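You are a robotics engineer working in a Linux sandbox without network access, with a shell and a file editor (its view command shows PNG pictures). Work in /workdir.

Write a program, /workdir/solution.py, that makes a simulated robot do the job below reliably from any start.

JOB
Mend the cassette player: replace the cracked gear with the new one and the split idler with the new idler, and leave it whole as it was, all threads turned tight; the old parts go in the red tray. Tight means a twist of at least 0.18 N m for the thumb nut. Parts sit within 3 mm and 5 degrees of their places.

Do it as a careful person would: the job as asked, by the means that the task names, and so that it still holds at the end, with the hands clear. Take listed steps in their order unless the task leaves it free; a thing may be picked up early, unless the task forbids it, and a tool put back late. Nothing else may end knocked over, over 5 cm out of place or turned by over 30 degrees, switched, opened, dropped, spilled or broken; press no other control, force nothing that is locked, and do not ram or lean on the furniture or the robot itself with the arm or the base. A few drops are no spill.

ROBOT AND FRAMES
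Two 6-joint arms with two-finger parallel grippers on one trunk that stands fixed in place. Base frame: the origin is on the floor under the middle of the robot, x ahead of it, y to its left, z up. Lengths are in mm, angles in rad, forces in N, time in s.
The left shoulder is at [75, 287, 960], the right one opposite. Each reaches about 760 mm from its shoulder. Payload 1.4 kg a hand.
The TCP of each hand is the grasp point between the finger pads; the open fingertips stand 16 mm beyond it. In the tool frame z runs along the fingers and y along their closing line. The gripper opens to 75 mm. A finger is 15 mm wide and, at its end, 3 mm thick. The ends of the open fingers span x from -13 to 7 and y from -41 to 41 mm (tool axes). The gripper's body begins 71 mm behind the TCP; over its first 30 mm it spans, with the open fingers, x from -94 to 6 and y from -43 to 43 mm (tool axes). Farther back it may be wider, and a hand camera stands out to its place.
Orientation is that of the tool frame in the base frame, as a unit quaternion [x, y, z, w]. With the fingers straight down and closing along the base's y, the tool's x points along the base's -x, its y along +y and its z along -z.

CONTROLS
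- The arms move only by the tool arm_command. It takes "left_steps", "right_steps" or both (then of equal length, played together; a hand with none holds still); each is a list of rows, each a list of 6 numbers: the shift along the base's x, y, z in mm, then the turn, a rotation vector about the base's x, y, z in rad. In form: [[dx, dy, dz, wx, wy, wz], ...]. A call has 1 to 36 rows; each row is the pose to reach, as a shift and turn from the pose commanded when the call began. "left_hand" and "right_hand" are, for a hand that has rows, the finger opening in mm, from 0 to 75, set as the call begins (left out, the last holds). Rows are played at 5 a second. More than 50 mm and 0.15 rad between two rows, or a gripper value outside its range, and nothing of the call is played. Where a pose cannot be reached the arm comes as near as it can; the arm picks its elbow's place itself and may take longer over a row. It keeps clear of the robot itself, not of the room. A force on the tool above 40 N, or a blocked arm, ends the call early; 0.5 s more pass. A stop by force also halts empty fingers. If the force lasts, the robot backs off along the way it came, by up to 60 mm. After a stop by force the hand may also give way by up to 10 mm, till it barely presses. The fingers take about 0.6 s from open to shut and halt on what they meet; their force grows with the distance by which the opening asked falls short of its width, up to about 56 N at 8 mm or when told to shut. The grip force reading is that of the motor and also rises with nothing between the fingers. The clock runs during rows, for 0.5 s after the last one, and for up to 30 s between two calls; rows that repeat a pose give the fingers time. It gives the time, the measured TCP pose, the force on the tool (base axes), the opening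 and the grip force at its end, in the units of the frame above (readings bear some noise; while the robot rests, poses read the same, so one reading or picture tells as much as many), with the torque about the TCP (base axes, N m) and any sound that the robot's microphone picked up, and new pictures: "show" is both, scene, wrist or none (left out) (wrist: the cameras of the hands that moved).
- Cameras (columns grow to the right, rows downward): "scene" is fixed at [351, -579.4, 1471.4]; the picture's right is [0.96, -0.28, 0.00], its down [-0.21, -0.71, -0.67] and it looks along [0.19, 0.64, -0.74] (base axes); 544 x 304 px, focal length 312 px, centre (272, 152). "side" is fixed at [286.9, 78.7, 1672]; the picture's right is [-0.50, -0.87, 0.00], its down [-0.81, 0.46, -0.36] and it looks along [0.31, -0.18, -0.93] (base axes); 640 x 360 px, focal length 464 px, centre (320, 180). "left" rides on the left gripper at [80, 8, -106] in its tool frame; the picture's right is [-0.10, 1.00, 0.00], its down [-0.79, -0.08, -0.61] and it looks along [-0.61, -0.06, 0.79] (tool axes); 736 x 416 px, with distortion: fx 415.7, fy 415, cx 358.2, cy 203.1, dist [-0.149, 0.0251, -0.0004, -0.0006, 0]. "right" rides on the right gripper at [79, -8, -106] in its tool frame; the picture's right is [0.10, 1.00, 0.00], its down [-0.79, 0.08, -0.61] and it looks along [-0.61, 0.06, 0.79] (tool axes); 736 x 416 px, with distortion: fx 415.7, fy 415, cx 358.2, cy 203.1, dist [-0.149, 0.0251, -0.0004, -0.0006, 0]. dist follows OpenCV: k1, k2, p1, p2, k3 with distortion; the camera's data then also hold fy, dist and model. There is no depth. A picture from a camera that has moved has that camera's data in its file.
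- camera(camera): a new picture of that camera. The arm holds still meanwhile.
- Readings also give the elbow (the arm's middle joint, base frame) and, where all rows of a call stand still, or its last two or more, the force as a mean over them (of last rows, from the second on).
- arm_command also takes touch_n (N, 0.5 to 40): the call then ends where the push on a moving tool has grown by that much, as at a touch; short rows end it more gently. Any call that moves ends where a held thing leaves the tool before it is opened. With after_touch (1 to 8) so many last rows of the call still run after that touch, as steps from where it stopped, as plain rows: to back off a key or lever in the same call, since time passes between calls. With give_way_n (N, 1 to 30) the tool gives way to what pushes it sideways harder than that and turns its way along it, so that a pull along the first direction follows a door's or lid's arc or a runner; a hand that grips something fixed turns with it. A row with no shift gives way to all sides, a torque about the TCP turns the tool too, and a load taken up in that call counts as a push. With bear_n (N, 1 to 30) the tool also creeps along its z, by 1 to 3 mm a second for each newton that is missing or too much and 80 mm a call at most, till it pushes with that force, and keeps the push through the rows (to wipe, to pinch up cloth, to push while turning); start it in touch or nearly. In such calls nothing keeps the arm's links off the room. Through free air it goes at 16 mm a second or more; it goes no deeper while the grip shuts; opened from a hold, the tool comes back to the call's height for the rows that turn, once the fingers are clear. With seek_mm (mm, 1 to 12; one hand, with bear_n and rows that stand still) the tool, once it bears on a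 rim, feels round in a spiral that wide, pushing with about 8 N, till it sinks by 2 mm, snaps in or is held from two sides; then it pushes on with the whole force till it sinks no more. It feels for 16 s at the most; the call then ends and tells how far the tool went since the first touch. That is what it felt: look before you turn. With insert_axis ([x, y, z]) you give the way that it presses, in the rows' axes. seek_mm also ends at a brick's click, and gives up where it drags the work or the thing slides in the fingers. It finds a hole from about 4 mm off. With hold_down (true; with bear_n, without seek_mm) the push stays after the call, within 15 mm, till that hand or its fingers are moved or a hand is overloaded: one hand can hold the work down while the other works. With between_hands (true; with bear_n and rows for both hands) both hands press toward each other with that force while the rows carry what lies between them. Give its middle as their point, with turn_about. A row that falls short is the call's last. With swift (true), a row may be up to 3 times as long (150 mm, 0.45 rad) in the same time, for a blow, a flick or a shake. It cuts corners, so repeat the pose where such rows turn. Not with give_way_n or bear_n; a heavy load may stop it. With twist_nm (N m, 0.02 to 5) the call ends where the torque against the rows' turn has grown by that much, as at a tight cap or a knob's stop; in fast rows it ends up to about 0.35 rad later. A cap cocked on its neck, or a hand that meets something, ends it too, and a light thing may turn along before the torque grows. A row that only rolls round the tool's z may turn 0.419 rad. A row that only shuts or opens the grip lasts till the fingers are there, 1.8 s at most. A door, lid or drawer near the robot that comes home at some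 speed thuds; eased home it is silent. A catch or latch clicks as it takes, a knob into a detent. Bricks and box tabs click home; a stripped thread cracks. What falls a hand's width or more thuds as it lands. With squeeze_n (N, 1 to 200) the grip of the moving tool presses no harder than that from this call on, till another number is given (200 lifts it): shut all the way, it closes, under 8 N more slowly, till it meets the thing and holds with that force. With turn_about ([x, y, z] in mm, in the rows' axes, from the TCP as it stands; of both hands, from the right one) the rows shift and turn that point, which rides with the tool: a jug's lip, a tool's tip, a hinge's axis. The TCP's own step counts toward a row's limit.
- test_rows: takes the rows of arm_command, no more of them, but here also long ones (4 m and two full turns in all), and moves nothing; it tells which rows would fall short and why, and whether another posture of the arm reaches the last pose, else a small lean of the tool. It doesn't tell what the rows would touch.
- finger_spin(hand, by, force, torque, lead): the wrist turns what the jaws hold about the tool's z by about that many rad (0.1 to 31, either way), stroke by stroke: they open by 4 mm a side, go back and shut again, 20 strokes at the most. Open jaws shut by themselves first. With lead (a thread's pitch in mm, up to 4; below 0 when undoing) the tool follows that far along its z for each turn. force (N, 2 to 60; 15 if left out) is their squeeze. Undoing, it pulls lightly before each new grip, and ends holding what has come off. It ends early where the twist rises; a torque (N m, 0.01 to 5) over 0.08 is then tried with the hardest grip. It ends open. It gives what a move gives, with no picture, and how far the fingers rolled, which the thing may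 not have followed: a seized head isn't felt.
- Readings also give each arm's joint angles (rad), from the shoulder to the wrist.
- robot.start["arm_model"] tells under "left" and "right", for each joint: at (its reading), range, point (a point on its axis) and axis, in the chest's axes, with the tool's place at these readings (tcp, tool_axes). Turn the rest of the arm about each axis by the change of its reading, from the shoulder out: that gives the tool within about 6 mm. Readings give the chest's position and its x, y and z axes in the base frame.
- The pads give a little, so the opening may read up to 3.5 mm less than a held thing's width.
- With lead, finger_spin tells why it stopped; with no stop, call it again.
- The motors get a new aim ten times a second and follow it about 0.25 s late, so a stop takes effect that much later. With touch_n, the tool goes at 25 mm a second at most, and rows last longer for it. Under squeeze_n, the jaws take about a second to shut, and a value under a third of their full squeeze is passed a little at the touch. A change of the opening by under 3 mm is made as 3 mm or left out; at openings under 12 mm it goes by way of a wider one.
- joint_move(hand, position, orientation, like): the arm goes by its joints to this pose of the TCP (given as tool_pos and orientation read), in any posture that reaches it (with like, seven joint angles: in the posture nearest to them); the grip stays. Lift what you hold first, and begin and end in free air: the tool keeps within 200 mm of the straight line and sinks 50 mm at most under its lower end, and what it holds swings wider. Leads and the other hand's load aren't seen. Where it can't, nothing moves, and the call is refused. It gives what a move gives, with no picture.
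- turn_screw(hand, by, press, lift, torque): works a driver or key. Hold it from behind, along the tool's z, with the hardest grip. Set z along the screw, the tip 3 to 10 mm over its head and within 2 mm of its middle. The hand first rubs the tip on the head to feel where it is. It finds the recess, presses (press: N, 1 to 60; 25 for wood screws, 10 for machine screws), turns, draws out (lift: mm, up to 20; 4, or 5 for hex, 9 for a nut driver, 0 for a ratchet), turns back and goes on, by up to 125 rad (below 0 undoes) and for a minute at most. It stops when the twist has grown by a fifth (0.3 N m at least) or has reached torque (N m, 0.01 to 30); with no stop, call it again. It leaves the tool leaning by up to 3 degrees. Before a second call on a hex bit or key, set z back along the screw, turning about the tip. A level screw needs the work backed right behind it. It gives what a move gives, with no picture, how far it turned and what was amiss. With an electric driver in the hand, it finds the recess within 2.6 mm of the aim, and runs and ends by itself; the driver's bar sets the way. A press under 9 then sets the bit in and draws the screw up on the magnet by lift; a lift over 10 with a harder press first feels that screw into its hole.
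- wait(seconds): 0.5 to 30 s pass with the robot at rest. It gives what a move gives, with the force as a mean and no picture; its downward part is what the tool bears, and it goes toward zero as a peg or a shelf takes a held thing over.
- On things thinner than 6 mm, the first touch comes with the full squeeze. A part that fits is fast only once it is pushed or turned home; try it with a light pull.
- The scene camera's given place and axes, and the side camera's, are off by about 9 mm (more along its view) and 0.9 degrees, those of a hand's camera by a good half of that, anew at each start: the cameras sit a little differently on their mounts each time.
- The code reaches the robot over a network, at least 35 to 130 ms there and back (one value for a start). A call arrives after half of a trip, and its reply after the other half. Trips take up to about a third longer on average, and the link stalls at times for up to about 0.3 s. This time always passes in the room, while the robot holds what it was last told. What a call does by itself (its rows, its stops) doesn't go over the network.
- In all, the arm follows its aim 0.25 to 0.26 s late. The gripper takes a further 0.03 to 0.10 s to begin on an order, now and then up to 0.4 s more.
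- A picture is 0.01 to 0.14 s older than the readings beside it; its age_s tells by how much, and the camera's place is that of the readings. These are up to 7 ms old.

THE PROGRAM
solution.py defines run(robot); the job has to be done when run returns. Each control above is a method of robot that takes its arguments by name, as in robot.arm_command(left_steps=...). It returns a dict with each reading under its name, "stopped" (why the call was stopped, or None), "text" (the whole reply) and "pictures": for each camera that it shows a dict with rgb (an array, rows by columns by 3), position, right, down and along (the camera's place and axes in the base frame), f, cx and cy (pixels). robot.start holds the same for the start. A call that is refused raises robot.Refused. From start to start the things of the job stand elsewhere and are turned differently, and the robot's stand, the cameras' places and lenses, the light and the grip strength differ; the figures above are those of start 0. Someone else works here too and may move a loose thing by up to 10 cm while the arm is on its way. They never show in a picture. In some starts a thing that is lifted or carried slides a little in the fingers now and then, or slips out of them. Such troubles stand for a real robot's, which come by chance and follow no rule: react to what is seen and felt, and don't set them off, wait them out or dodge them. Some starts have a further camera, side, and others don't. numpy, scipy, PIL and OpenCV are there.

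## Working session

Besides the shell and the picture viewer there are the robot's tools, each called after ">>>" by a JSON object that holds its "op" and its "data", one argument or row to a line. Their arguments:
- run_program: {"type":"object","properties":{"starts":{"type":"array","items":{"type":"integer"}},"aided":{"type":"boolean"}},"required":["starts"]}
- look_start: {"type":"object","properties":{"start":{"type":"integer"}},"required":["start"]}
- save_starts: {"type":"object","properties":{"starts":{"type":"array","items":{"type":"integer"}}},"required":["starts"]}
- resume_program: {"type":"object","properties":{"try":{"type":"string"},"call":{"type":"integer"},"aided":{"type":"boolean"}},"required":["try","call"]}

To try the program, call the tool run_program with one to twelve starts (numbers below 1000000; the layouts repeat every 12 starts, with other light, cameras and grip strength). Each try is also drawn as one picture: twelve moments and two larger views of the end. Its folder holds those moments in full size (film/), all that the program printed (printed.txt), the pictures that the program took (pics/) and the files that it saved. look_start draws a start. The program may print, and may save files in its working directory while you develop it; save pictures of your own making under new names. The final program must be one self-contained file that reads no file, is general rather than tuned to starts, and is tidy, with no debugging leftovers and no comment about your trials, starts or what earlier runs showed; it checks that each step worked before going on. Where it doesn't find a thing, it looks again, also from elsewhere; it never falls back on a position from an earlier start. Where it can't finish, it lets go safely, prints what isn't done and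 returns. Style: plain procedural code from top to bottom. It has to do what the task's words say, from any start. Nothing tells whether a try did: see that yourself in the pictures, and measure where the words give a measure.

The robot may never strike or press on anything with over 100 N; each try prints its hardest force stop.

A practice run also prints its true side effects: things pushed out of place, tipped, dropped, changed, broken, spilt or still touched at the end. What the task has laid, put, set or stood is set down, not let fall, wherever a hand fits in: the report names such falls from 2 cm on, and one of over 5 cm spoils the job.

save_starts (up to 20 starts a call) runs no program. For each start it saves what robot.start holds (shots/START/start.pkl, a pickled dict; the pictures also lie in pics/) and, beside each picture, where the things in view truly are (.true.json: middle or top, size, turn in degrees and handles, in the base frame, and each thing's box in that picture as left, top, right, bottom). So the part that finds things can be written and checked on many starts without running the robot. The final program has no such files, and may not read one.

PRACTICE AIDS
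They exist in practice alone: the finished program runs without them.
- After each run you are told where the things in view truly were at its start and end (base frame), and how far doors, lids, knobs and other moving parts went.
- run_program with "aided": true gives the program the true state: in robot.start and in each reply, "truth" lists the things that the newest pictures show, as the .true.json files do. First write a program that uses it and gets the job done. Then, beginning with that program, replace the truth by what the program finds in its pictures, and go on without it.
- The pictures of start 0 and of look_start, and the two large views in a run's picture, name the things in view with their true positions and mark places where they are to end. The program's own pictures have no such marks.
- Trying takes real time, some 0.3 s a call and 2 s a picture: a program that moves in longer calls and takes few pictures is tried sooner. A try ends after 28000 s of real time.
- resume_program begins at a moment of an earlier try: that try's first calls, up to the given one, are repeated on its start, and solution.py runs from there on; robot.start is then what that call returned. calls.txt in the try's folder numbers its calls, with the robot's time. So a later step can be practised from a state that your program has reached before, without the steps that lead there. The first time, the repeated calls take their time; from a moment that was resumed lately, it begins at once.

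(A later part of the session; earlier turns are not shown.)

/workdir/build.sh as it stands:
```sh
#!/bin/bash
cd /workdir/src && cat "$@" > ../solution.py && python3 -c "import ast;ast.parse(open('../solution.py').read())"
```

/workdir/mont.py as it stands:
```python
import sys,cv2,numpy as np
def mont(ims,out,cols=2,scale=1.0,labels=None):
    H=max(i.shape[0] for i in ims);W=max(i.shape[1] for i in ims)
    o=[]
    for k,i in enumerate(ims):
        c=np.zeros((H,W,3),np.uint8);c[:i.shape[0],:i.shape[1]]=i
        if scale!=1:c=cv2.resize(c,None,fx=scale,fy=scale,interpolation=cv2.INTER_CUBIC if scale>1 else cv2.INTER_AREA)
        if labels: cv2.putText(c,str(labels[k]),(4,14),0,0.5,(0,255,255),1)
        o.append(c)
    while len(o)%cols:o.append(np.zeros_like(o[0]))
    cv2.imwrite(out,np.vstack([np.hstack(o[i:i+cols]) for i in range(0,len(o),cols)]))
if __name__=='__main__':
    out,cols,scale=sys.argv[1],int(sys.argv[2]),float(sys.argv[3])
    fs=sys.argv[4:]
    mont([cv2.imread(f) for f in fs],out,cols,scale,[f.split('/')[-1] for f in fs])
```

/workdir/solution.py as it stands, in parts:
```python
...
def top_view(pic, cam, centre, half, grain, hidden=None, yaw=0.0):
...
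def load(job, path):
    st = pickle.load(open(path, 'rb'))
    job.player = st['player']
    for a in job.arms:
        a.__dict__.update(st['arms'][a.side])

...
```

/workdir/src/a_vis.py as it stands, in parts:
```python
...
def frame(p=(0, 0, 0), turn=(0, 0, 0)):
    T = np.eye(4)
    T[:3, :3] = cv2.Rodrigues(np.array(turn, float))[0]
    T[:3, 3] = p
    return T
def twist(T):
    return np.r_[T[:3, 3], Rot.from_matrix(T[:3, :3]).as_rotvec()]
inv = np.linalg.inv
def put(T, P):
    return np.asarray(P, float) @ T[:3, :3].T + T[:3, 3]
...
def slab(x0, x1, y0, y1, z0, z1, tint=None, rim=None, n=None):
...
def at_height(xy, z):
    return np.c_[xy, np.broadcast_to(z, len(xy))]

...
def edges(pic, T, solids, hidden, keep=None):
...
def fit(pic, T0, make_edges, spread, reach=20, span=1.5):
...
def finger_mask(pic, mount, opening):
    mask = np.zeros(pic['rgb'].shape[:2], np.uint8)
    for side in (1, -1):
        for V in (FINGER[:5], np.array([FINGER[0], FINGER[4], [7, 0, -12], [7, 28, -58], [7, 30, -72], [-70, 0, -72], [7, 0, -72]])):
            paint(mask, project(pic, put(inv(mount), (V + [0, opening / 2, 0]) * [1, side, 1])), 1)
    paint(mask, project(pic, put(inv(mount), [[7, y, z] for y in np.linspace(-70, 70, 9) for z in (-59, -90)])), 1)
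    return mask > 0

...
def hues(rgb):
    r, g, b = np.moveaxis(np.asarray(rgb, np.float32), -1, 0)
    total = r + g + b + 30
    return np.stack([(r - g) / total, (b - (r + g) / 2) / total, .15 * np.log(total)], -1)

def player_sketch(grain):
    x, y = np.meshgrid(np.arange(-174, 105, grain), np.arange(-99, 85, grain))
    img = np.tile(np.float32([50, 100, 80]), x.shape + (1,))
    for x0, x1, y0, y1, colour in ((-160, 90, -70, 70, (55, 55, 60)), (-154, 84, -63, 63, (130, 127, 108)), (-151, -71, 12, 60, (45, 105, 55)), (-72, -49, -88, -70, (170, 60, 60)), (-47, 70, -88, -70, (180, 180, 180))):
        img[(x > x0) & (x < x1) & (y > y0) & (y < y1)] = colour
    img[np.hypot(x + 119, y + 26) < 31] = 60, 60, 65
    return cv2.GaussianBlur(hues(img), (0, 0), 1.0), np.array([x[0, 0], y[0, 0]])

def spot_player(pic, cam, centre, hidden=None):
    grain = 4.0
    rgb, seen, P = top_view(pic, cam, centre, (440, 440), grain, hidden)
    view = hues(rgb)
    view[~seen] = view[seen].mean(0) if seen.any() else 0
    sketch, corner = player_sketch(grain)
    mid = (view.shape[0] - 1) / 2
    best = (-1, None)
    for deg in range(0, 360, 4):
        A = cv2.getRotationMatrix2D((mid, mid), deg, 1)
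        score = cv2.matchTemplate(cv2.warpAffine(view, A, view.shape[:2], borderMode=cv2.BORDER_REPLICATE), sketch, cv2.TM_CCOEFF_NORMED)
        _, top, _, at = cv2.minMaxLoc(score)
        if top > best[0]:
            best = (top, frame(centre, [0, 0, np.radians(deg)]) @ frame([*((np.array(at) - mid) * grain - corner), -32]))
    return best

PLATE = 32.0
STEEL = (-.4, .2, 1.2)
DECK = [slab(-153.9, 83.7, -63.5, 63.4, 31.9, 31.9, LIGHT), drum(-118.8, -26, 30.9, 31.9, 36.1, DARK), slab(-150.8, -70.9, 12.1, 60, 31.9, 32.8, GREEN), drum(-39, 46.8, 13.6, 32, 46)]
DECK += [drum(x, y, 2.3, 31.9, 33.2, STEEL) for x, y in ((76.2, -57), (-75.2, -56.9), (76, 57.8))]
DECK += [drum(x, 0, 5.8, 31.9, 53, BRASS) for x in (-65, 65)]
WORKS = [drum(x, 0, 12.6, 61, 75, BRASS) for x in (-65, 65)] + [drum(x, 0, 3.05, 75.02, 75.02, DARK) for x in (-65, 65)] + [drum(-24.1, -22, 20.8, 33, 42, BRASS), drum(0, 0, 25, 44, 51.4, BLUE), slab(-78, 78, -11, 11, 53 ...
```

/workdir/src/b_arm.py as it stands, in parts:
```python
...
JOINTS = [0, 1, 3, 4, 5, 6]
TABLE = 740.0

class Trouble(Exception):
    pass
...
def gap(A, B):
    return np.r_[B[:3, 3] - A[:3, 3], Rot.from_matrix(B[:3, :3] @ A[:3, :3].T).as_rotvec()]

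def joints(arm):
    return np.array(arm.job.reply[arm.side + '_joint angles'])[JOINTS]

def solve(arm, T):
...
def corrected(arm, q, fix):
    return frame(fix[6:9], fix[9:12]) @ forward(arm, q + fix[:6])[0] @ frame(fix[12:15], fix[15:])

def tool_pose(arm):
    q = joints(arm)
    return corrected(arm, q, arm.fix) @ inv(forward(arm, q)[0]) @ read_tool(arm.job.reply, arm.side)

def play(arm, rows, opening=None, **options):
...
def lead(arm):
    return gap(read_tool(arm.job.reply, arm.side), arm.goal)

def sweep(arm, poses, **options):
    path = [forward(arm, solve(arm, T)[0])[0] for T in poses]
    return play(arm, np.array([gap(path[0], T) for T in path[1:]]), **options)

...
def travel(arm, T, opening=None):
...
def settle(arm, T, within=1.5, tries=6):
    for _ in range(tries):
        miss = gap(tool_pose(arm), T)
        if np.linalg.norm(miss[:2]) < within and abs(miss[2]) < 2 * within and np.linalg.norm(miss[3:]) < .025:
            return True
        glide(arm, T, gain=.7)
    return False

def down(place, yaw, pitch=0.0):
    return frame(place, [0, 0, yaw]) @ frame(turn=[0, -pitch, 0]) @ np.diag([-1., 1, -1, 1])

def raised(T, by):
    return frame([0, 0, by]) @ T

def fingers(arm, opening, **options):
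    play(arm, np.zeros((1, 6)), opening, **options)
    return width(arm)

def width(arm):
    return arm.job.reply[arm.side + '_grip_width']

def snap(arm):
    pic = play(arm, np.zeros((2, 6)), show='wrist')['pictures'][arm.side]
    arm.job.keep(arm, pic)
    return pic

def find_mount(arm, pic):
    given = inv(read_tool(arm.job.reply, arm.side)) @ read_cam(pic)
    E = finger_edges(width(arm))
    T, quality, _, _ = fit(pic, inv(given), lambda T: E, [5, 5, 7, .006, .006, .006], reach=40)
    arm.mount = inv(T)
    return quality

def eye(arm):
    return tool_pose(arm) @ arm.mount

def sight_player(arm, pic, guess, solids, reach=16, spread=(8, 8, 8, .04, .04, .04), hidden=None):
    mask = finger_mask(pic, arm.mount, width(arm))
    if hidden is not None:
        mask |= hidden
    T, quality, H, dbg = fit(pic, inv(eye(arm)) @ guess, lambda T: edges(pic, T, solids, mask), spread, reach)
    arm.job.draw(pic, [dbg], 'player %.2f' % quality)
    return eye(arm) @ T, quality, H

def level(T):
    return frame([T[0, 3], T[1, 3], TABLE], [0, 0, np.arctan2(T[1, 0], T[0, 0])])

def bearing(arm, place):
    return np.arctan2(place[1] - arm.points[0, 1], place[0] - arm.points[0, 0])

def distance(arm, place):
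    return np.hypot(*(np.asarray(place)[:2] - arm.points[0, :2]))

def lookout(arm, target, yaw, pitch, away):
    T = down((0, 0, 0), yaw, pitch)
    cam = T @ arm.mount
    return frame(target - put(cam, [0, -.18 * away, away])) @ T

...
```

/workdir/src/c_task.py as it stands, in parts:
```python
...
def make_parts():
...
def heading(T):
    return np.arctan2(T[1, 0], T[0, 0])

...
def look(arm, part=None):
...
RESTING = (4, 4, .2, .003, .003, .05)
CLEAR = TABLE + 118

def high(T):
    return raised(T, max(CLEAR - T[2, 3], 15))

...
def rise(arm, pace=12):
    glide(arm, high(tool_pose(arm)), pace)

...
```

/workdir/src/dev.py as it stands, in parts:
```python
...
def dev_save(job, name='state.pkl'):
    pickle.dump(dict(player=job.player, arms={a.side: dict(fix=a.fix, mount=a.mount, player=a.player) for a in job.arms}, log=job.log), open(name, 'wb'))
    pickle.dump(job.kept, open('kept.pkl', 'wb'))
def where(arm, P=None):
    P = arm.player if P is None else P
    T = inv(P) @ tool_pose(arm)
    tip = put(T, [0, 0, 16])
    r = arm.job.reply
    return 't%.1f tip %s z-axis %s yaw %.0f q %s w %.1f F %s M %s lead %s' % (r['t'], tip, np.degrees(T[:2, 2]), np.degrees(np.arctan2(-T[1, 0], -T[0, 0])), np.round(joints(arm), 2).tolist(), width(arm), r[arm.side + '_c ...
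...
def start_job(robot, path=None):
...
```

```bash
cd /workdir && python3 - <<'E'
s=open('src/b_arm.py').read()
i=s.index('def lookout')
s=s[:i]+'''def lookout(arm, target, turn, pitch, away):
    way = bearing(arm, target)
    T = down((0, 0, 0), way + turn, pitch)
    T = frame(target - put(T @ arm.mount, [0, -.18 * away, away])) @ T
    T = raised(T, max(0, TABLE + 120 - T[2, 3]))
    way = bearing(arm, T[:3, 3])
    options = [frame([-back * np.cos(way), -back * np.sin(way), 0]) @ T for back in range(0, 200, 20)]
    return next((T for T in options if reach_cost(arm, T) < 1), options[-1])

def reach_cost(arm, T):
    q, miss = solve(arm, T)
    return miss + 30 * max(0, .75 - q[2]) + 30 * max(0, abs(q[5]) - 1.85) + 30 * max(0, abs(q[3]) - 1.4)

def calibrate(arm, sightings, player):
    prior = np.r_[np.full(6, .05), 25, 25, 25, .03, .03, .03, 1.5, 1.5, 1.5, .01, .01, .01]
    def misses(fix):
        return np.concatenate([root @ twist(inv(corrected(arm, q, fix) @ seen) @ player) for q, seen, root in sightings] + [fix / prior])
    result = least_squares(misses, arm.fix, x_scale=prior, max_nfev=12)
    arm.fix = result.x
    return np.linalg.norm(result.fun[:-18].reshape(-1, 6), axis=1)

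def note(arm, T, H):
    q = joints(arm)
    noise = np.diag(np.square([1, 1, .7, .003, .003, .003]))
    root = np.linalg.cholesky(inv(inv(H + np.diag([.01] * 3 + [100] * 3)) + noise)).T
    return q, inv(corrected(arm, q, arm.fix)) @ T, root

def home(arm):
    travel(arm, down([290, 1.15 * arm.points[0, 1], 960], 0), 0)

def find_player(arm, solids):
    job = arm.job
    middle = np.array([480, 0, TABLE + PLATE])
    places = [middle + [0, y, 0] for y in (-40, 80, -140)]
    if job.player is not None:
        places.insert(0, put(job.player, [-35, 0, PLATE]))
    for turn in (0, .6, -.6):
        for place in places:
            travel(arm, lookout(arm, place, turn, .1, 330), 0)
            pic = snap(arm)
            score, guess = spot_player(pic, eye(arm), place, finger_mask(pic, arm.mount, width(arm)))
            T, quality, H = sight_player(arm, pic, guess, solids, 24, (15, 15, 15, .07, .07, .07))
            print('spot', arm.side, round(score, 2), round(quality, 2))
            if quality > .55:
                return T, H
    raise Trouble('the cassette player was not found')

def survey(arm):
    job = arm.job
    T, H = find_player(arm, DECK + WORKS)
    if job.player is None:
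        job.player = level(T)
    sightings = [note(arm, T, H)]
    calibrate(arm, sightings, job.player)
    mid = put(job.player, [-25, 0, 45])
    views = []
    for turn, pitch, away in ((0, .4, 230), (.9, 0, 300), (1.5, 0, 220), (0, 0, 220), (-.9, 0, 300), (-1.5, 0, 220)):
        travel(arm, lookout(arm, mid, turn, pitch, away))
        pic = snap(arm)
        T, quality, H = sight_player(arm, pic, job.player, DECK + WORKS, 24, (15, 15, 15, .07, .07, .07))
        e = twist(inv(job.player) @ T)
        if quality > .45:
            sightings.append(note(arm, T, H))
        res = calibrate(arm, sightings, job.player)
        views.append((pic, job.reply))
        print('%.2f/%.0f' % (quality, np.linalg.norm(e[:3])), end=' ')
    print(res)
    arm.player = job.player
    side = np.sign(arm.points[0, 1])
    for y, turn in ((200, 0), (330, 0), (330, .8 * side), (330, -.8 * side)):
        travel(arm, lookout(arm, np.array([470, y * side, TABLE]), turn, -.1, 380))
        views.append((snap(arm), job.reply))
    last = job.reply
    for pic, job.reply in views:
        job.views.append((pic, eye(arm), finger_mask(pic, arm.mount, width(arm))))
    job.reply = last
    print('fix', np.degrees(arm.fix[:6]), arm.fix[6:9], np.degrees(arm.fix[9:12]), arm.fix[12:15], np.degrees(arm.fix[15:]))
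'''
open('src/b_arm.py','w').write(s)
s=open('src/dev.py').read()
s=s.replace("log=job.log","views=job.views").replace("log=[])","views=[])")
open('src/dev.py','w').write(s)
E
cat > src/x1.py <<'E'

def run(robot):
    job = start_job(robot)
    L, R = job.arms
    for a in job.arms:
        print('mount %.2f' % find_mount(a, robot.start['pictures'][a.side]), end=' ')
    try:
        home(L)
        survey(R)
        home(R)
        survey(L)
        home(L)
    finally:
        dev_save(job)
E
./build.sh a_vis.py b_arm.py c_task.py dev.py x1.py
```

```text
(no output)
```

>>> {"op": "run_program", "data": {
  "starts": [6,4,3,1],
  "aided": true
}}

```text
start 6: the program ran to its end; ended at 74 s after 47 calls; force stops 0; side effects: none; picture: runs/014_start6/film.png
truly, at the start (base frame, mm): cassette player middle [524.0, 75.0, 776.0], turned -53.0 degrees; gear middle [460.0, 315.0, 748.0], turned -90.0 degrees; idler middle [470.0, 384.0, 748.0], turned 94.0 degrees; reel wheel middle [552.0, 53.0, 782.0], turned -53.0 degrees; bridge bar middle [552.0, 53.0, 797.0], turned -53.0 degrees; thumb nut middle [513.0, 105.0, 808.0], turned -53.0 degrees; thumb nut middle [591.0, 0.0, 808.0], turned -53.0 degrees; cracked gear middle [520.0, 59.0, 777.0], turned -53.0 degrees; split idler middle [581.0, 48.0, 777.0], turned -53.0 degrees; deck scrap top [534.0, -183.0, 744.0], turned -85.0 degrees; red tray middle [534.0, -183.0, 752.0], turned -85.0 degrees; blue tray middle [525.0, 335.0, 746.0], turned -90.0 degrees
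truly, at the end (base frame, mm): cassette player middle [524.0, 75.0, 776.0], turned -53.0 degrees; gear middle [460.0, 315.0, 748.0], turned -90.0 degrees; idler middle [470.0, 384.0, 748.0], turned 94.0 degrees; reel wheel middle [552.0, 53.0, 782.0], turned -53.0 degrees; bridge bar middle [552.0, 53.0, 797.0], turned -53.0 degrees; thumb nut middle [513.0, 105.0, 808.0], turned -53.0 degrees; thumb nut middle [591.0, 0.0, 808.0], turned -53.0 degrees; cracked gear middle [520.0, 59.0, 777.0], turned -53.0 degrees; split idler middle [581.0, 48.0, 777.0], turned -53.0 degrees; deck scrap top [534.0, -183.0, 744.0], turned -85.0 degrees; blue tray middle [525.0, 335.0, 746.0], turned -90.0 degrees; red tray middle [534.0, -183.0, 752.0], turned -85.0 degrees; yellow tub middle [660.0, -442.0, 762.0], turned -90.0 degrees; orange t-shirt middle [641.0, 583.0, 781.0], its own corners (two of the hem, then the upper outer ends) [[640.0, 572.0, 783.0], [648.0, 576.0, 745.0], [660.0, 643.0, 745.0], [698.0, 540.0, 745.0]], the middle of its top edge [702.0, 588.0, 746.0], 17% lying open
mount 0.82 mount 0.81 spot right 0.54 0.73
0.69/4 0.73/1 0.78/1 0.68/2 0.71/0 0.67/1 [1.6 2.5 1.2 1.  2.5 1.  1.6]
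fix [ 0.8  0.6  1.  -0.5  0.2  1.3] [10.1 -8.7  2.9] [-0.2 -0.3  0.5] [-0.1  0.5 -0.6] [ 0.1 -0.3 -0. ]
spot left 0.59 0.73
0.69/5 0.72/2 0.75/3 0.79/1 0.74/3 0.73/2 [0.7 1.4 1.5 2.6 1.6 1.1 1.5]
fix [-1.4  0.2  0.8 -0.6 -0.3 -2.4] [-1.9 -6.8 -1.5] [ 0.2 -0.4  0.5] [-0.5  0.3 -0.2] [-0.1 -0.3  0.1]

start 4: the program ran to its end; ended at 80 s after 49 calls; force stops 0; side effects: none; picture: runs/014_start4/film.png
truly, at the start (base frame, mm): cassette player middle [485.0, -110.0, 776.0], turned -93.0 degrees; gear middle [499.0, 153.0, 748.0], turned -86.0 degrees; idler middle [545.0, 233.0, 748.0], turned 56.0 degrees; reel wheel middle [492.0, -146.0, 782.0], turned -93.0 degrees; bridge bar middle [492.0, -146.0, 797.0], turned -93.0 degrees; thumb nut middle [496.0, -81.0, 808.0], turned -93.0 degrees; thumb nut middle [488.0, -211.0, 808.0], turned -93.0 degrees; cracked gear middle [472.0, -121.0, 777.0], turned -93.0 degrees; split idler middle [511.0, -168.0, 777.0], turned -93.0 degrees; deck scrap top [572.0, -328.0, 744.0], turned -86.0 degrees; red tray middle [572.0, -328.0, 752.0], turned -86.0 degrees; blue tray middle [563.0, 177.0, 746.0], turned -86.0 degrees
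truly, at the end (base frame, mm): cassette player middle [485.0, -110.0, 776.0], turned -93.0 degrees; gear middle [499.0, 153.0, 748.0], turned -86.0 degrees; idler middle [545.0, 233.0, 748.0], turned 56.0 degrees; reel wheel middle [492.0, -146.0, 782.0], turned -93.0 degrees; bridge bar middle [492.0, -146.0, 797.0], turned -93.0 degrees; thumb nut middle [496.0, -81.0, 808.0], turned -93.0 degrees; thumb nut middle [488.0, -211.0, 808.0], turned -93.0 degrees; cracked gear middle [472.0, -121.0, 777.0], turned -93.0 degrees; split idler middle [511.0, -168.0, 777.0], turned -93.0 degrees; deck scrap top [572.0, -328.0, 744.0], turned -86.0 degrees; red tray middle [572.0, -328.0, 752.0], turned -86.0 degrees; blue tray middle [563.0, 177.0, 746.0], turned -86.0 degrees
mount 0.73 mount 0.84 spot right 0.48 0.21
spot right 0.58 0.77
0.66/5 0.84/6 0.78/2 0.72/1 0.68/2 0.66/1 [0.9 1.8 1.1 1.5 1.3 2.  1.3]
fix [-0.8  0.8  1.1  2.6 -1.2 -0.1] [37.1 17.2 -0.9] [ 0.3 -1.1  0.7] [-1.3  0.2  0.4] [ 0.  -0.2 -0. ]
spot left 0.52 0.69
0.67/2 0.64/2 0.69/3 0.75/2 0.70/2 0.66/2 [1.4 0.9 1.1 2.6 2.1 1.6 1.1]
fix [-0.7  1.5  0.8  1.8 -0.6  1.7] [22.1 19.5  4.7] [ 0.  -0.4 -0.2] [-0.7  0.3 -0.1] [ 0.3  0.5 -0.1]

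start 3: the program ran to its end; ended at 83 s after 51 calls; force stops 0; side effects: none; picture: runs/014_start3/film.png
truly, at the start (base frame, mm): cassette player middle [474.0, -36.0, 776.0], turned -75.0 degrees; gear middle [294.0, 203.0, 748.0], turned -85.0 degrees; idler middle [408.0, 216.0, 748.0], turned -136.0 degrees; reel wheel middle [492.0, -68.0, 782.0], turned -75.0 degrees; bridge bar middle [492.0, -68.0, 797.0], turned -75.0 degrees; thumb nut middle [475.0, -5.0, 808.0], turned -75.0 degrees; thumb nut middle [508.0, -131.0, 808.0], turned -75.0 degrees; cracked gear middle [464.0, -50.0, 777.0], turned -75.0 degrees; split idler middle [517.0, -83.0, 777.0], turned -75.0 degrees; deck scrap top [383.0, -267.0, 744.0], turned -93.0 degrees; blue tray middle [357.0, 228.0, 746.0], turned -85.0 degrees; red tray middle [383.0, -267.0, 752.0], turned -93.0 degrees
truly, at the end (base frame, mm): cassette player middle [474.0, -36.0, 776.0], turned -75.0 degrees; gear middle [294.0, 203.0, 748.0], turned -85.0 degrees; idler middle [408.0, 216.0, 748.0], turned -136.0 degrees; reel wheel middle [492.0, -68.0, 782.0], turned -75.0 degrees; bridge bar middle [492.0, -68.0, 797.0], turned -75.0 degrees; thumb nut middle [475.0, -5.0, 808.0], turned -75.0 degrees; thumb nut middle [508.0, -131.0, 808.0], turned -75.0 degrees; cracked gear middle [464.0, -50.0, 777.0], turned -75.0 degrees; split idler middle [517.0, -83.0, 777.0], turned -75.0 degrees; deck scrap top [383.0, -267.0, 744.0], turned -93.0 degrees; red tray middle [383.0, -267.0, 752.0], turned -93.0 degrees; blue tray middle [357.0, 228.0, 746.0], turned -85.0 degrees; orange t-shirt middle [491.0, 483.0, 781.0], its own corners (two of the hem, then the upper outer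 ends) [[490.0, 472.0, 783.0], [498.0, 476.0, 745.0], [510.0, 543.0, 745.0], [548.0, 441.0, 745.0]], the middle of its top edge [552.0, 488.0, 746.0], 17% lying open; teal tray middle [500.0, 490.0, 746.0], turned -90.0 degrees; yellow tub middle [510.0, -542.0, 762.0], turned -90.0 degrees
mount 0.84 mount 0.83 spot right 0.57 0.74
0.65/2 0.76/3 0.79/2 0.75/1 0.73/1 0.71/1 [1.4 2.  1.  2.1 1.6 0.9 1.4]
fix [ 0.1  0.5  0.7 -0.9  0.6  0.1] [ 5.8 -2.8 -1. ] [-0.3 -0.7  0.2] [-0.7  0.2 -0. ] [ 0.1 -0.2 -0. ]
spot left 0.52 0.16
spot left 0.52 0.15
spot left 0.49 0.74
0.69/4 0.70/4 0.71/5 0.78/3 0.76/1 0.74/2 [2.2 1.2 2.8 2.  2.8 1.  1.2]
fix [ 0.2  2.2 -0.4 -3.7  1.6  1.1] [ 5.1 -8.9  1.9] [-0.7 -1.6 -0.2] [-0.6  0.3 -0.5] [ 0.1 -0.3 -0.1]

start 1: the program ran to its end; ended at 102 s after 63 calls; force stops 0; side effects: none; picture: runs/014_start1/film.png
truly, at the start (base frame, mm): cassette player middle [538.0, -99.0, 776.0], turned -146.0 degrees; gear middle [410.0, 154.0, 748.0], turned -90.0 degrees; idler middle [533.0, 231.0, 748.0], turned -61.0 degrees; reel wheel middle [515.0, -127.0, 782.0], turned -146.0 degrees; bridge bar middle [515.0, -127.0, 797.0], turned -146.0 degrees; thumb nut middle [568.0, -90.0, 808.0], turned -146.0 degrees; thumb nut middle [461.0, -163.0, 808.0], turned -146.0 degrees; cracked gear middle [522.0, -95.0, 777.0], turned -146.0 degrees; split idler middle [509.0, -155.0, 777.0], turned -146.0 degrees; deck scrap top [471.0, -333.0, 744.0], turned -100.0 degrees; red tray middle [471.0, -333.0, 752.0], turned -100.0 degrees; blue tray middle [475.0, 174.0, 746.0], turned -90.0 degrees
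truly, at the end (base frame, mm): cassette player middle [538.0, -99.0, 776.0], turned -146.0 degrees; gear middle [410.0, 154.0, 748.0], turned -90.0 degrees; idler middle [533.0, 231.0, 748.0], turned -61.0 degrees; reel wheel middle [515.0, -127.0, 782.0], turned -146.0 degrees; bridge bar middle [515.0, -127.0, 797.0], turned -146.0 degrees; thumb nut middle [568.0, -90.0, 808.0], turned -146.0 degrees; thumb nut middle [461.0, -163.0, 808.0], turned -146.0 degrees; cracked gear middle [522.0, -95.0, 777.0], turned -146.0 degrees; split idler middle [509.0, -155.0, 777.0], turned -146.0 degrees; deck scrap top [471.0, -333.0, 744.0], turned -100.0 degrees; red tray middle [471.0, -333.0, 752.0], turned -100.0 degrees; blue tray middle [475.0, 174.0, 746.0], turned -90.0 degrees; orange t-shirt middle [591.0, 433.0, 781.0], its own corners (two of the hem, then the upper outer ends) [[590.0, 422.0, 783.0], [598.0, 426.0, 745.0], [610.0, 493.0, 745.0], [648.0, 390.0, 745.0]], the middle of its top edge [652.0, 438.0, 746.0], 17% lying open; teal tray middle [600.0, 440.0, 746.0], turned -90.0 degrees
mount 0.79 mount 0.82 spot right 0.48 0.72
0.78/1 0.75/5 0.73/3 0.73/1 0.71/1 0.71/3 [1.5 1.5 1.5 1.7 0.8 2.3 1.7]
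fix [-1.5  0.8  0.5  1.7 -2.7 -0.8] [31.5  4.  -3.8] [ 0.2 -1.1  0.3] [-1.6  0.3  0. ] [-0.2 -0.1 -0.1]
spot left 0.51 0.16
spot left 0.51 0.15
spot left 0.47 0.18
spot left 0.49 0.18
spot left 0.5 0.12
spot left 0.48 0.17
spot left 0.44 0.19
spot left 0.51 0.16
spot left 0.47 0.73
0.64/2 0.68/6 0.73/3 0.73/3 0.71/1 0.65/1 [1.8 2.3 1.3 2.  4.  0.9 1.5]
fix [-0.3 -0.4  3.3  0.7 -0.9  1.3] [36.8 21.4 -0.1] [ 1.  -0.7 -0.7] [-0.8 -0.2 -0.5] [-0.   0.1 -0. ]
```

```bash
cd /workdir && python3 mont.py v/a.png 3 .8 runs/014_start1/d0{08,09,10,12}.jpg runs/014_start3/d008.jpg runs/014_start4/d001.jpg && cat > t_map.py <<'E'
import pickle,sys,glob
sys.path.insert(0,'/workdir')
from solution import *
from mont import mont
ims=[]
for f in sorted(glob.glob('runs/014_*/state.pkl')):
    st=pickle.load(open(f,'rb'))
    R=[];S=[]
    for pic,cam,mask in st['views']:
        rgb,seen,P=top_view(pic,cam,np.array([430,0,740.]),(330,560),3,mask)
        rgb[~seen]=np.nan;R.append(rgb)
    M=np.nan_to_num(np.nanmedian(R,0))
    ims.append(np.ascontiguousarray(M.transpose(1,0,2)[::-1,::-1,::-1]).astype(np.uint8))
mont(ims,'v/b.png',2,2.2)
E
python3 t_map.py 2>/dev/null
```

```text
(no output)
```

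View /workdir/v/a.png

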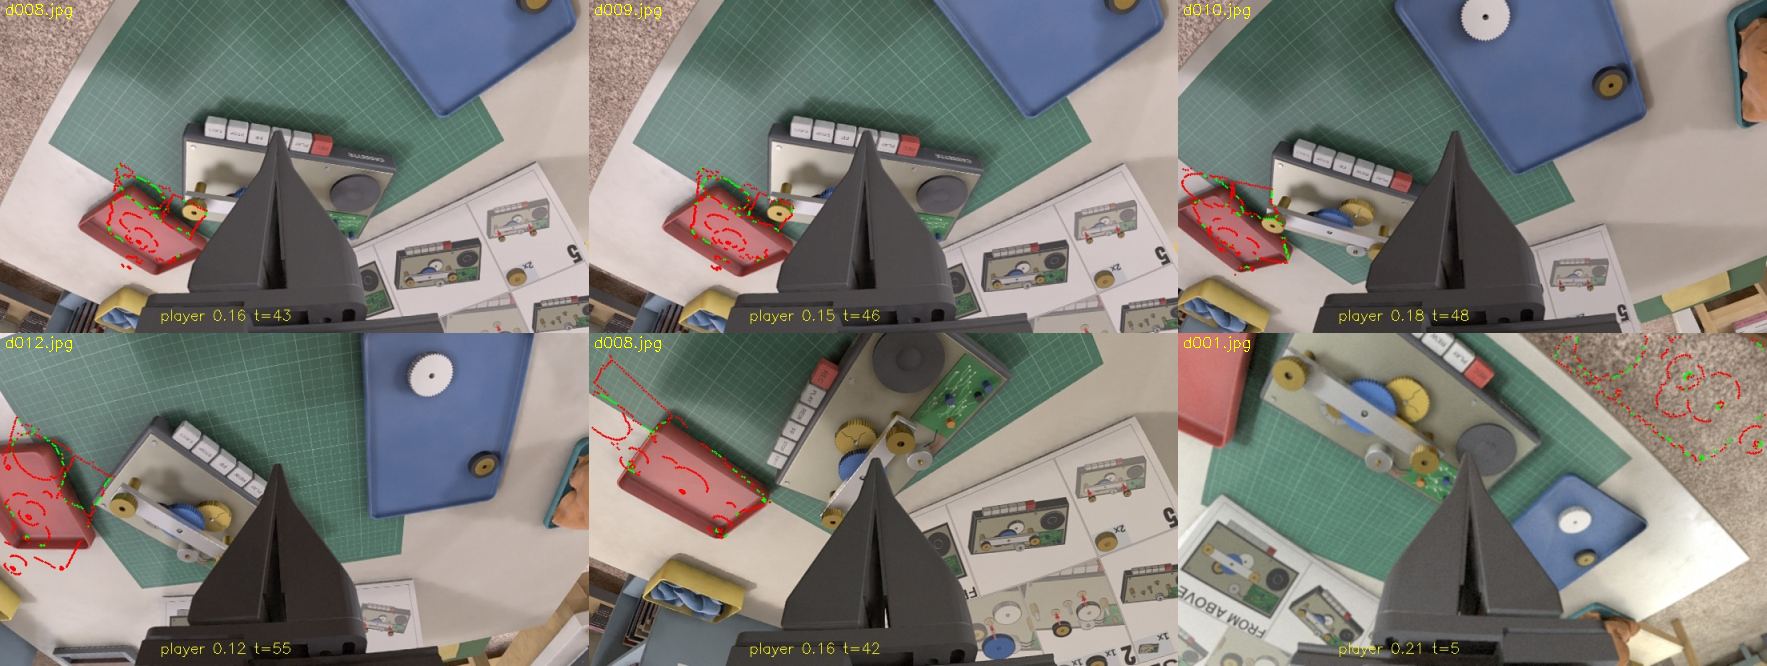

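View /workdir/v/b.png

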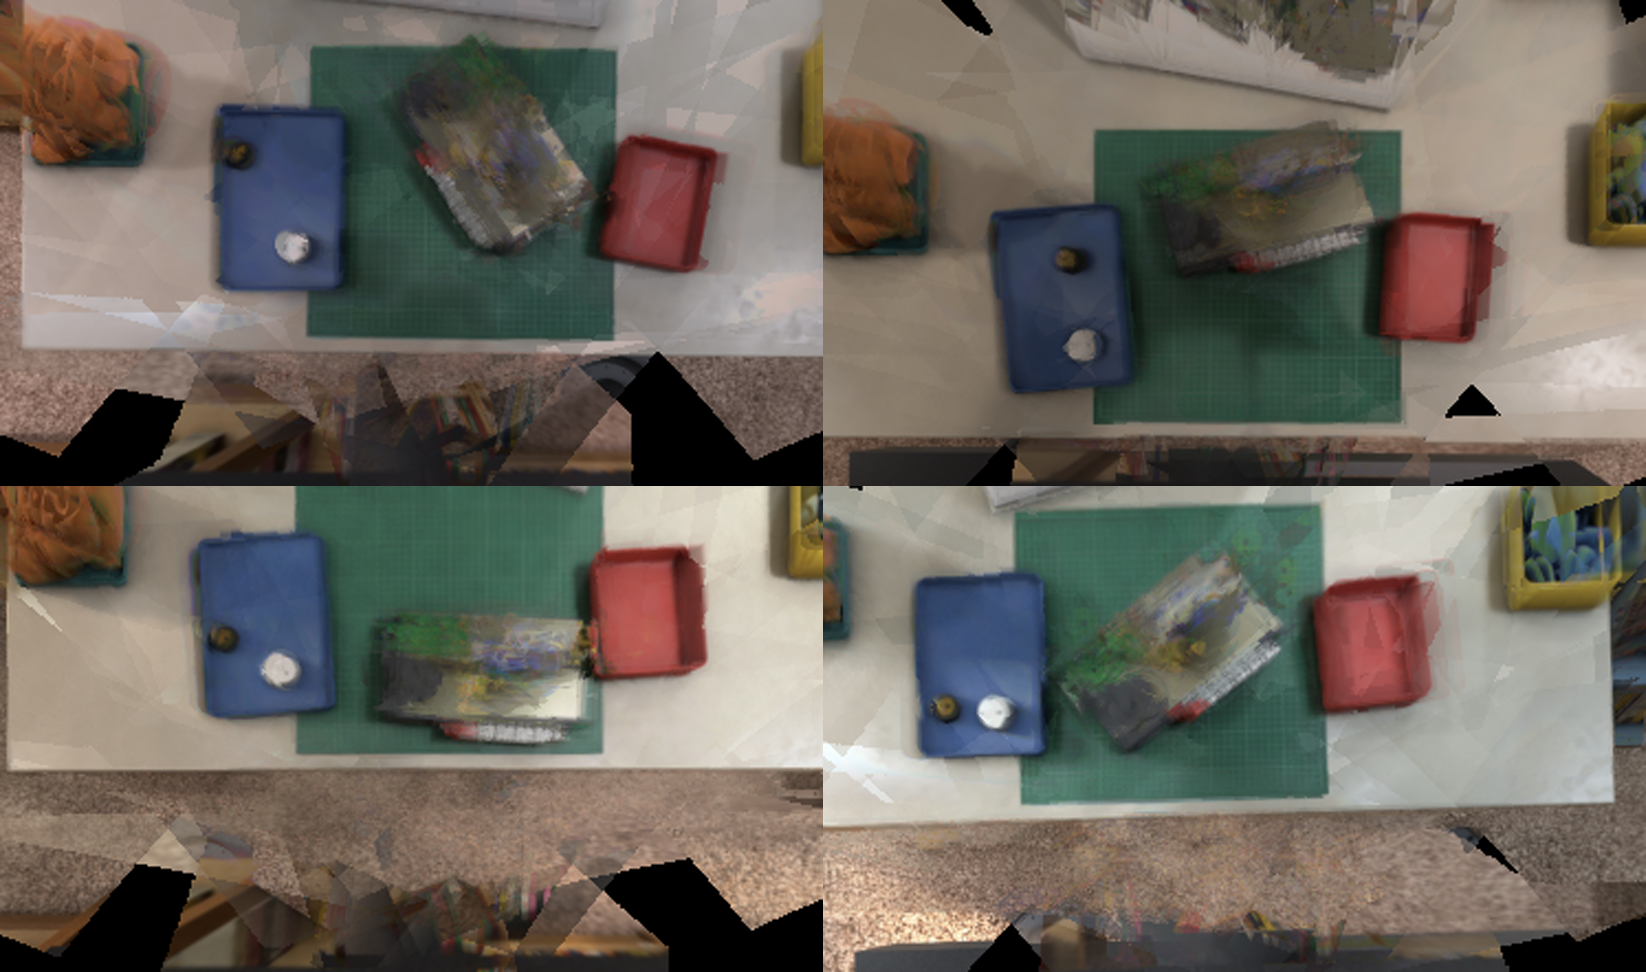

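```bash
cd /workdir && python3 - <<'E'
s=open('src/a_vis.py').read()
i=s.index('def player_sketch');j=s.index('PLATE = 32')
s=s[:i]+'''def player_sketch(grain):
    x, y = np.meshgrid(np.arange(-174, 105, grain), np.arange(-99, 85, grain))
    img = np.tile(np.float32([50, 100, 80]), x.shape + (1,))
    for x0, x1, y0, y1, colour in ((-160, 90, -70, 70, (55, 55, 60)), (-154, 84, -63, 63, (130, 127, 108)), (-151, -71, 12, 60, (45, 105, 55)), (-72, -49, -88, -70, (170, 60, 60)), (-47, 70, -88, -70, (180, 180, 180))):
        img[(x > x0) & (x < x1) & (y > y0) & (y < y1)] = colour
    for cx, cy, r, colour in ((-119, -26, 31, (60, 60, 65)), (-24, -22, 21, (170, 140, 70)), (0, 0, 25, (100, 110, 135))):
        img[np.hypot(x - cx, y - cy) < r] = colour
    return cv2.GaussianBlur(np.clip(hues(img), -CLIP, CLIP), (0, 0), 1.0), np.array([x[0, 0], y[0, 0]])

CLIP = np.float32([.08, .1, 9])
def spot_player(pic, cam, centre, hidden=None):
    grain = 4.0
    rgb, seen, P = top_view(pic, cam, centre, (440, 440), grain, hidden)
    view = np.clip(hues(rgb), -CLIP, CLIP)
    view[~seen] = view[seen].mean(0) if seen.any() else 0
    sketch, corner = player_sketch(grain)
    mid = (view.shape[0] - 1) / 2
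    found = []
    for deg in range(0, 360, 4):
        A = cv2.getRotationMatrix2D((mid, mid), deg, 1)
        score = cv2.matchTemplate(cv2.warpAffine(view, A, view.shape[:2], borderMode=cv2.BORDER_REPLICATE), sketch, cv2.TM_CCOEFF_NORMED)
        for _ in range(3):
            _, top, _, at = cv2.minMaxLoc(score)
            found.append((top, frame(centre, [0, 0, np.radians(deg)]) @ frame([*((np.array(at) - mid) * grain - corner), -32])))
            cv2.circle(score, at, 12, -1, -1)
    poses = []
    for _, T in sorted(found, key=lambda f: -f[0]):
        if all(np.linalg.norm(twist(inv(U) @ T) * [1, 1, 1, 150, 150, 150]) > 45 for U in poses):
            poses.append(T)
        if len(poses) == 8:
            break
    return poses

'''+s[j:]
open('src/a_vis.py','w').write(s)
E
./build.sh a_vis.py b_arm.py c_task.py dev.py x1.py
cat > t_spot2.py <<'E'
import pickle,sys,glob,time
sys.path.insert(0,'/workdir')
from solution import *
out=[]
for f in sorted(glob.glob('runs/014_*/kept.pkl')):
    K=pickle.load(open(f,'rb'));row=''
    for k in K:
        if k['player'] is not None: continue
        pic=k['pic'];cam=k['tool']@k['mount'];hid=finger_mask(pic,k['mount'],k['width'])
        t=time.time();qs=[]
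        for T in spot_player(pic,cam,np.array([480,0,772.]),hid):
            qs.append(fit(pic,inv(cam)@T,lambda T:edges(pic,T,DECK+WORKS,hid),[15,15,15,.07,.07,.07],reach=24)[1])
        good=[i for i,q in enumerate(qs) if q>.55]
        row+=' %s:%.2f'%(good[0] if good else '-',max(qs))
    print(f,row,round(time.time()-t,2))
E
python3 t_spot2.py
```

```text
runs/014_start1/kept.pkl  0:0.72 0:0.78 0:0.75 0:0.73 0:0.73 0:0.71 0:0.71 0:0.73 0:0.74 -:0.09 0:0.70 -:0.24 -:0.23 0:0.70 -:0.21 0:0.73 0:0.64 0:0.68 0:0.73 0:0.73 0:0.71 0:0.65 0.75
runs/014_start3/kept.pkl  0:0.74 0:0.65 0:0.76 0:0.79 0:0.75 0:0.73 0:0.71 0:0.73 0:0.73 0:0.74 -:0.28 3:0.70 0:0.71 0:0.78 0:0.76 0:0.74 0.74
runs/014_start4/kept.pkl  0:0.66 0:0.77 0:0.66 0:0.84 0:0.78 0:0.72 0:0.68 0:0.66 0:0.69 0:0.67 0:0.64 0:0.69 0:0.75 0:0.70 0:0.66 0.63
runs/014_start6/kept.pkl  0:0.73 0:0.69 0:0.73 0:0.78 0:0.68 0:0.71 0:0.67 0:0.73 1:0.69 0:0.72 0:0.75 0:0.79 0:0.74 0:0.73 0.79
```

```bash
cd /workdir && python3 - <<'E'
s=open('src/b_arm.py').read()
i=s.index('def lookout');j=s.index('def reach_cost')
s=s[:i]+'''def lookout(arm, target, turn, pitch, away):
    way = bearing(arm, target)
    options = []
    for lean in np.arange(0, .65, .08):
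        T = frame(turn=lean * np.array([np.sin(way), -np.cos(way), 0])) @ down((0, 0, 0), way + turn, pitch)
        cam = T @ arm.mount
        ray = cam[:3, :3] @ [0, -.18, 1]
        far = max(away, (target[2] - cam[2, 3] - CLEAR) / ray[2])
        options.append(frame(target - cam[:3, 3] - far * ray) @ T)
    return min(options, key=lambda T: max(reach_cost(arm, T), .5))

'''+s[j:]
s=s.replace("TABLE = 740.0\n","TABLE = 740.0\nCLEAR = TABLE + 118\n")
s=s.replace('''            score, guess = spot_player(pic, eye(arm), place, finger_mask(pic, arm.mount, width(arm)))
            T, quality, H = sight_player(arm, pic, guess, solids, 24, (15, 15, 15, .07, .07, .07))
            print('spot', arm.side, round(score, 2), round(quality, 2))
            if quality > .55:
                return T, H
''','''            for guess in spot_player(pic, eye(arm), place, finger_mask(pic, arm.mount, width(arm))):
                T, quality, H = sight_player(arm, pic, guess, solids, 24, (15, 15, 15, .07, .07, .07))
                if quality > .55:
                    return T, H
            print('no spot', arm.side)
''')
open('src/b_arm.py','w').write(s)
s=open('src/c_task.py').read()
s=s.replace("CLEAR = TABLE + 118\n","")
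open('src/c_task.py','w').write(s)
E
cat > src/d_map.py <<'E'

import warnings
BODY = (-160, 90, -88, 70)

def box_distance(T, box, P):
    xy = put(inv(T), at_height(np.reshape(P, (-1, np.shape(P)[-1]))[:, :2], TABLE))[:, :2]
    d = np.maximum(np.array(box)[::2] - xy, xy - np.array(box)[1::2])
    return np.linalg.norm(np.maximum(d, 0), axis=1) + np.minimum(d.max(1), 0)

def box_rim(T, box, z=0.0):
    return put(T, at_height(slab(*box, 0, 0, n=(16, 12))['xy'], z))

def mosaic(views, centre, half):
    layers = []
    for pic, cam, mask in views:
        rgb, seen, P = top_view(pic, cam, np.array(centre, float), half, 3.0, mask)
        layers.append(np.ma.array(rgb, mask=np.repeat(~seen[..., None], 3, 2)))
    return np.ma.median(np.ma.stack(layers), 0).filled(0), P

def patches(mask, P):
    mask = cv2.morphologyEx(mask.astype(np.uint8), cv2.MORPH_OPEN, np.ones((3, 3), np.uint8))
    count, labels = cv2.connectedComponents(mask)
    return sorted((P[labels == k][:, :2] for k in range(1, count)), key=len, reverse=True)

def rectangle(points):
    centre, sides, angle = cv2.minAreaRect(points.astype(np.float32))
    return frame([*centre, TABLE], [0, 0, np.radians(angle + 90 * (sides[1] > sides[0]))]), np.sort(sides)[::-1]

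def colour_of(rgb, name):
    r, g, b = np.moveaxis(rgb / (rgb.sum(-1, keepdims=True) + 30), -1, 0)
    return {'red': (r - g > .17) & (g - b < .06), 'blue': (b - r > .11) & (b - g > .06), 'green': (g - r > .07) & (g - b > .01)}[name]

TRAYS = {'red': (160, 130, 25), 'blue': (240, 170, 12)}

def spot_tray(views, name, centre, half):
    length, breadth, height = TRAYS[name]
    rgb, P = mosaic(views, [*centre[:2], TABLE + height / 2], half)
    for points in patches(colour_of(rgb, name), P)[:3]:
        T, sides = rectangle(points)
        if np.abs(sides - [length, breadth]).max() < 28:
            return SimpleNamespace(pose=T, box=(-length / 2, length / 2, -breadth / 2, breadth / 2), height=height, sides=sides)

def map_table(job):
    middle, half = (450, 0, TABLE), (360, 600)
    job.trays = {name: spot_tray(job.views, name, middle, half) for name in TRAYS}
    rgb, P = mosaic(job.views, middle, half)
    green = colour_of(rgb, 'green')
    mat = rectangle(patches(green, P)[0])[0]
    turn = (heading(mat) + np.pi / 4) % (np.pi / 2) - np.pi / 4
    inward = np.array([np.cos(turn), np.sin(turn)])
    job.edge = inward, np.percentile(patches(green, P)[0] @ inward, .3)
    h = hues(rgb)
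    plain = (np.abs(h[..., :2]).max(-1) < .11) & (rgb.sum(-1) > np.median(rgb[green].sum(-1)))
    clutter = np.vstack([p for p in patches(~green & ~plain, P) if len(p) > 60])[::3]
    known = np.min([box_distance(job.player, BODY, clutter) - 50] + [box_distance(t.pose, t.box, clutter) - 35 for t in job.trays.values()], 0)
    job.clutter = clutter[(known > 0) & (clutter @ inward > job.edge[1] + 5)]
    return rgb, P

def elbow_room(job, P):
    P = np.asarray(P)[:, :2]
    near = cKDTree(np.vstack([job.clutter, [[1e4, 0]]])).query(P)[0]
    return np.min([near] + [box_distance(t.pose, t.box, P) for t in job.trays.values()], 0)

def inland(job, P):
    return np.asarray(P)[:, :2] @ job.edge[0] - job.edge[1]

from scipy.spatial import cKDTree

def blend(A, B, share):
    move = gap(A, B) * share
    return frame(A[:3, 3] + move[:3], move[3:]) @ frame(-A[:3, 3]) @ A

def work_place(job):
    start = job.player
    def farthest(T):
        return max(distance(job.right, put(T, [x, 0, 0])) for x in (-65, 65))
    if farthest(start) < 476:
        return start
    options = [frame([dx, dy, 0]) @ start @ frame(turn=[0, 0, a]) for dx in range(-220, 30, 10) for dy in range(-150, 60, 10) for a in np.arange(-.9, .91, .1)]
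    def cost(T):
        move = gap(start, T)
        return 6 * max(0, farthest(T) - 466) + np.linalg.norm(move[:2]) + 110 * abs(move[5])
    least = min(15, elbow_room(job, box_rim(start, BODY)).min() - 2)
    for T in sorted(options, key=cost):
        if inland(job, box_rim(T, (-160, 90, -70, 70))).min() > -10 and all(elbow_room(job, box_rim(blend(start, T, s), BODY)).min() > m for s, m in ((1, 15), (.6, least), (.3, least))):
            return T
    return start
E
cat > src/x1.py <<'E'

def shift_player(job, target):
    def hold(yaw, pitch):
        return down([-33, 0, 49], yaw, pitch) @ frame([0, 0, -16])
    def cost(arm, yaw, pitch):
        return sum(reach_cost(arm, raised(blend(job.player, target, s) @ hold(yaw, pitch), up)) for s in (0, .5, 1) for up in (0, 50)) + 8 * abs(pitch)
    arm, yaw, pitch = min(((a, y, p) for a in job.arms for y in (0, np.pi) for p in np.arange(-.1, .45, .1)), key=lambda o: cost(*o))
    print('shift', arm.side, yaw, pitch, cost(arm, yaw, pitch), gap(job.player, target))
    G = hold(yaw, pitch)
    travel(arm, high(arm.player @ G), 40)
    settle(arm, raised(arm.player @ G, 35), 3)
    look(arm)
    settle(arm, raised(arm.player @ G, 25), 1.5)
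    settle(arm, arm.player @ G, 1.5)
    fingers(arm, 0, squeeze_n=45); look(arm); print(where(arm))
    held = inv(tool_pose(arm)) @ arm.player
    def tell():
        arm.player = tool_pose(arm) @ held
        q = look(arm)[1]
        print('  q%.2f' % q, gap(arm.player, target) * [1, 1, 1, 57, 57, 57], 'slip', gap(tool_pose(arm) @ held, arm.player) * [1, 1, 1, 57, 57, 57], 'lead', lead(arm) * [1, 1, 1, 57, 57, 57], job.reply[arm.side + '_contact_force'])
    for k in range(3):
        play(arm, np.array([[0, 0, 4, 0, 0, 0], [0, 0, 8, 0, 0, 0.]])); tell()
    for k in range(7):
        here = level(arm.player)
        move = gap(here, target)
        share = min(1, 45 / np.linalg.norm(move[:2]), .25 / abs(move[5]))
        T = tool_pose(arm)
        sweep(arm, [blend(here, target, share * s) @ inv(here) @ T for s in np.linspace(0, 1, 9)]); tell()
    play(arm, np.linspace(0, 1, 6)[1:, None] * [0, 0, -24, 0, 0, 0]); tell()
    fingers(arm, 40); print(where(arm))
    rise(arm)

def run(robot):
    job = start_job(robot)
    L, R = job.left, job.right = job.arms
    P = make_parts()
    job.parts = [P.reel, P.old_gear, P.old_idler, P.bar] + P.nuts
    for p in job.parts: p.fitted = True
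    for a in job.arms:
        print('mount %.2f' % find_mount(a, robot.start['pictures'][a.side]), end=' ')
    try:
        home(L)
        survey(R)
        home(R)
        survey(L)
        home(L)
        map_table(job)
        shift_player(job, work_place(job))
    finally:
        dev_save(job)
E
./build.sh a_vis.py b_arm.py c_task.py d_map.py dev.py x1.py
cat > t_map.py <<'E'
import pickle,sys,glob,time
sys.path.insert(0,'/workdir')
from solution import *
from mont import mont
ims=[]
for f in sorted(glob.glob('runs/%s_*/state.pkl'%sys.argv[1])):
    st=pickle.load(open(f,'rb'))
    job=SimpleNamespace(views=st['views'],player=st['player'],right=SimpleNamespace(points=np.array([[60,-300,0]])))
    t=time.time();rgb,P=map_table(job);T=work_place(job)
    im=np.ascontiguousarray(rgb[:,:,::-1]).astype(np.uint8)
    def dots(p,c):
        for x in p: cv2.circle(im,tuple(((x[:2]-P[0,0,:2])/3).astype(int)),0,c,-1)
    dots(job.clutter,(0,255,255));dots(box_rim(T,BODY),(255,0,255));dots(box_rim(job.player,BODY),(255,255,255))
    for tr in job.trays.values(): dots(box_rim(tr.pose,tr.box),(0,255,0))
    a=P.reshape(-1,3);dots(a[np.abs(inland(job,a))<1],(0,0,255))
    print(f,[tr.sides for tr in job.trays.values()],gap(job.player,T)*[1,1,1,57,57,57],[round(distance(job.right,put(T,[x,0,0]))) for x in (65,-65)],round(time.time()-t,1))
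    ims.append(np.ascontiguousarray(im.transpose(1,0,2)[::-1,::-1]))
mont(ims,'v/b.png',2 if len(ims)<5 else 3,2 if len(ims)<5 else 1.5)
E
python3 t_map.py 014
```

```text
runs/014_start1/state.pkl [array([166. , 141.1]), array([243., 174.])] [-100.  -10.    0.    0.    0.   -0.] [335, 463] 1.7
runs/014_start3/state.pkl [array([166.5, 145.6]), array([244.1, 173.9])] [-50.   0.   0.   0.   0.  -0.] [428, 467] 1.6
runs/014_start4/state.pkl [array([169.3, 142.8]), array([243.5, 178.5])] [-30.  -10.    0.    0.    0.    5.7] [422, 464] 1.5
runs/014_start6/state.pkl [array([168.3, 152.1]), array([247.3, 176.4])] [-120.   -80.     0.     0.     0.   -28.5] [435, 495] 2.1
```

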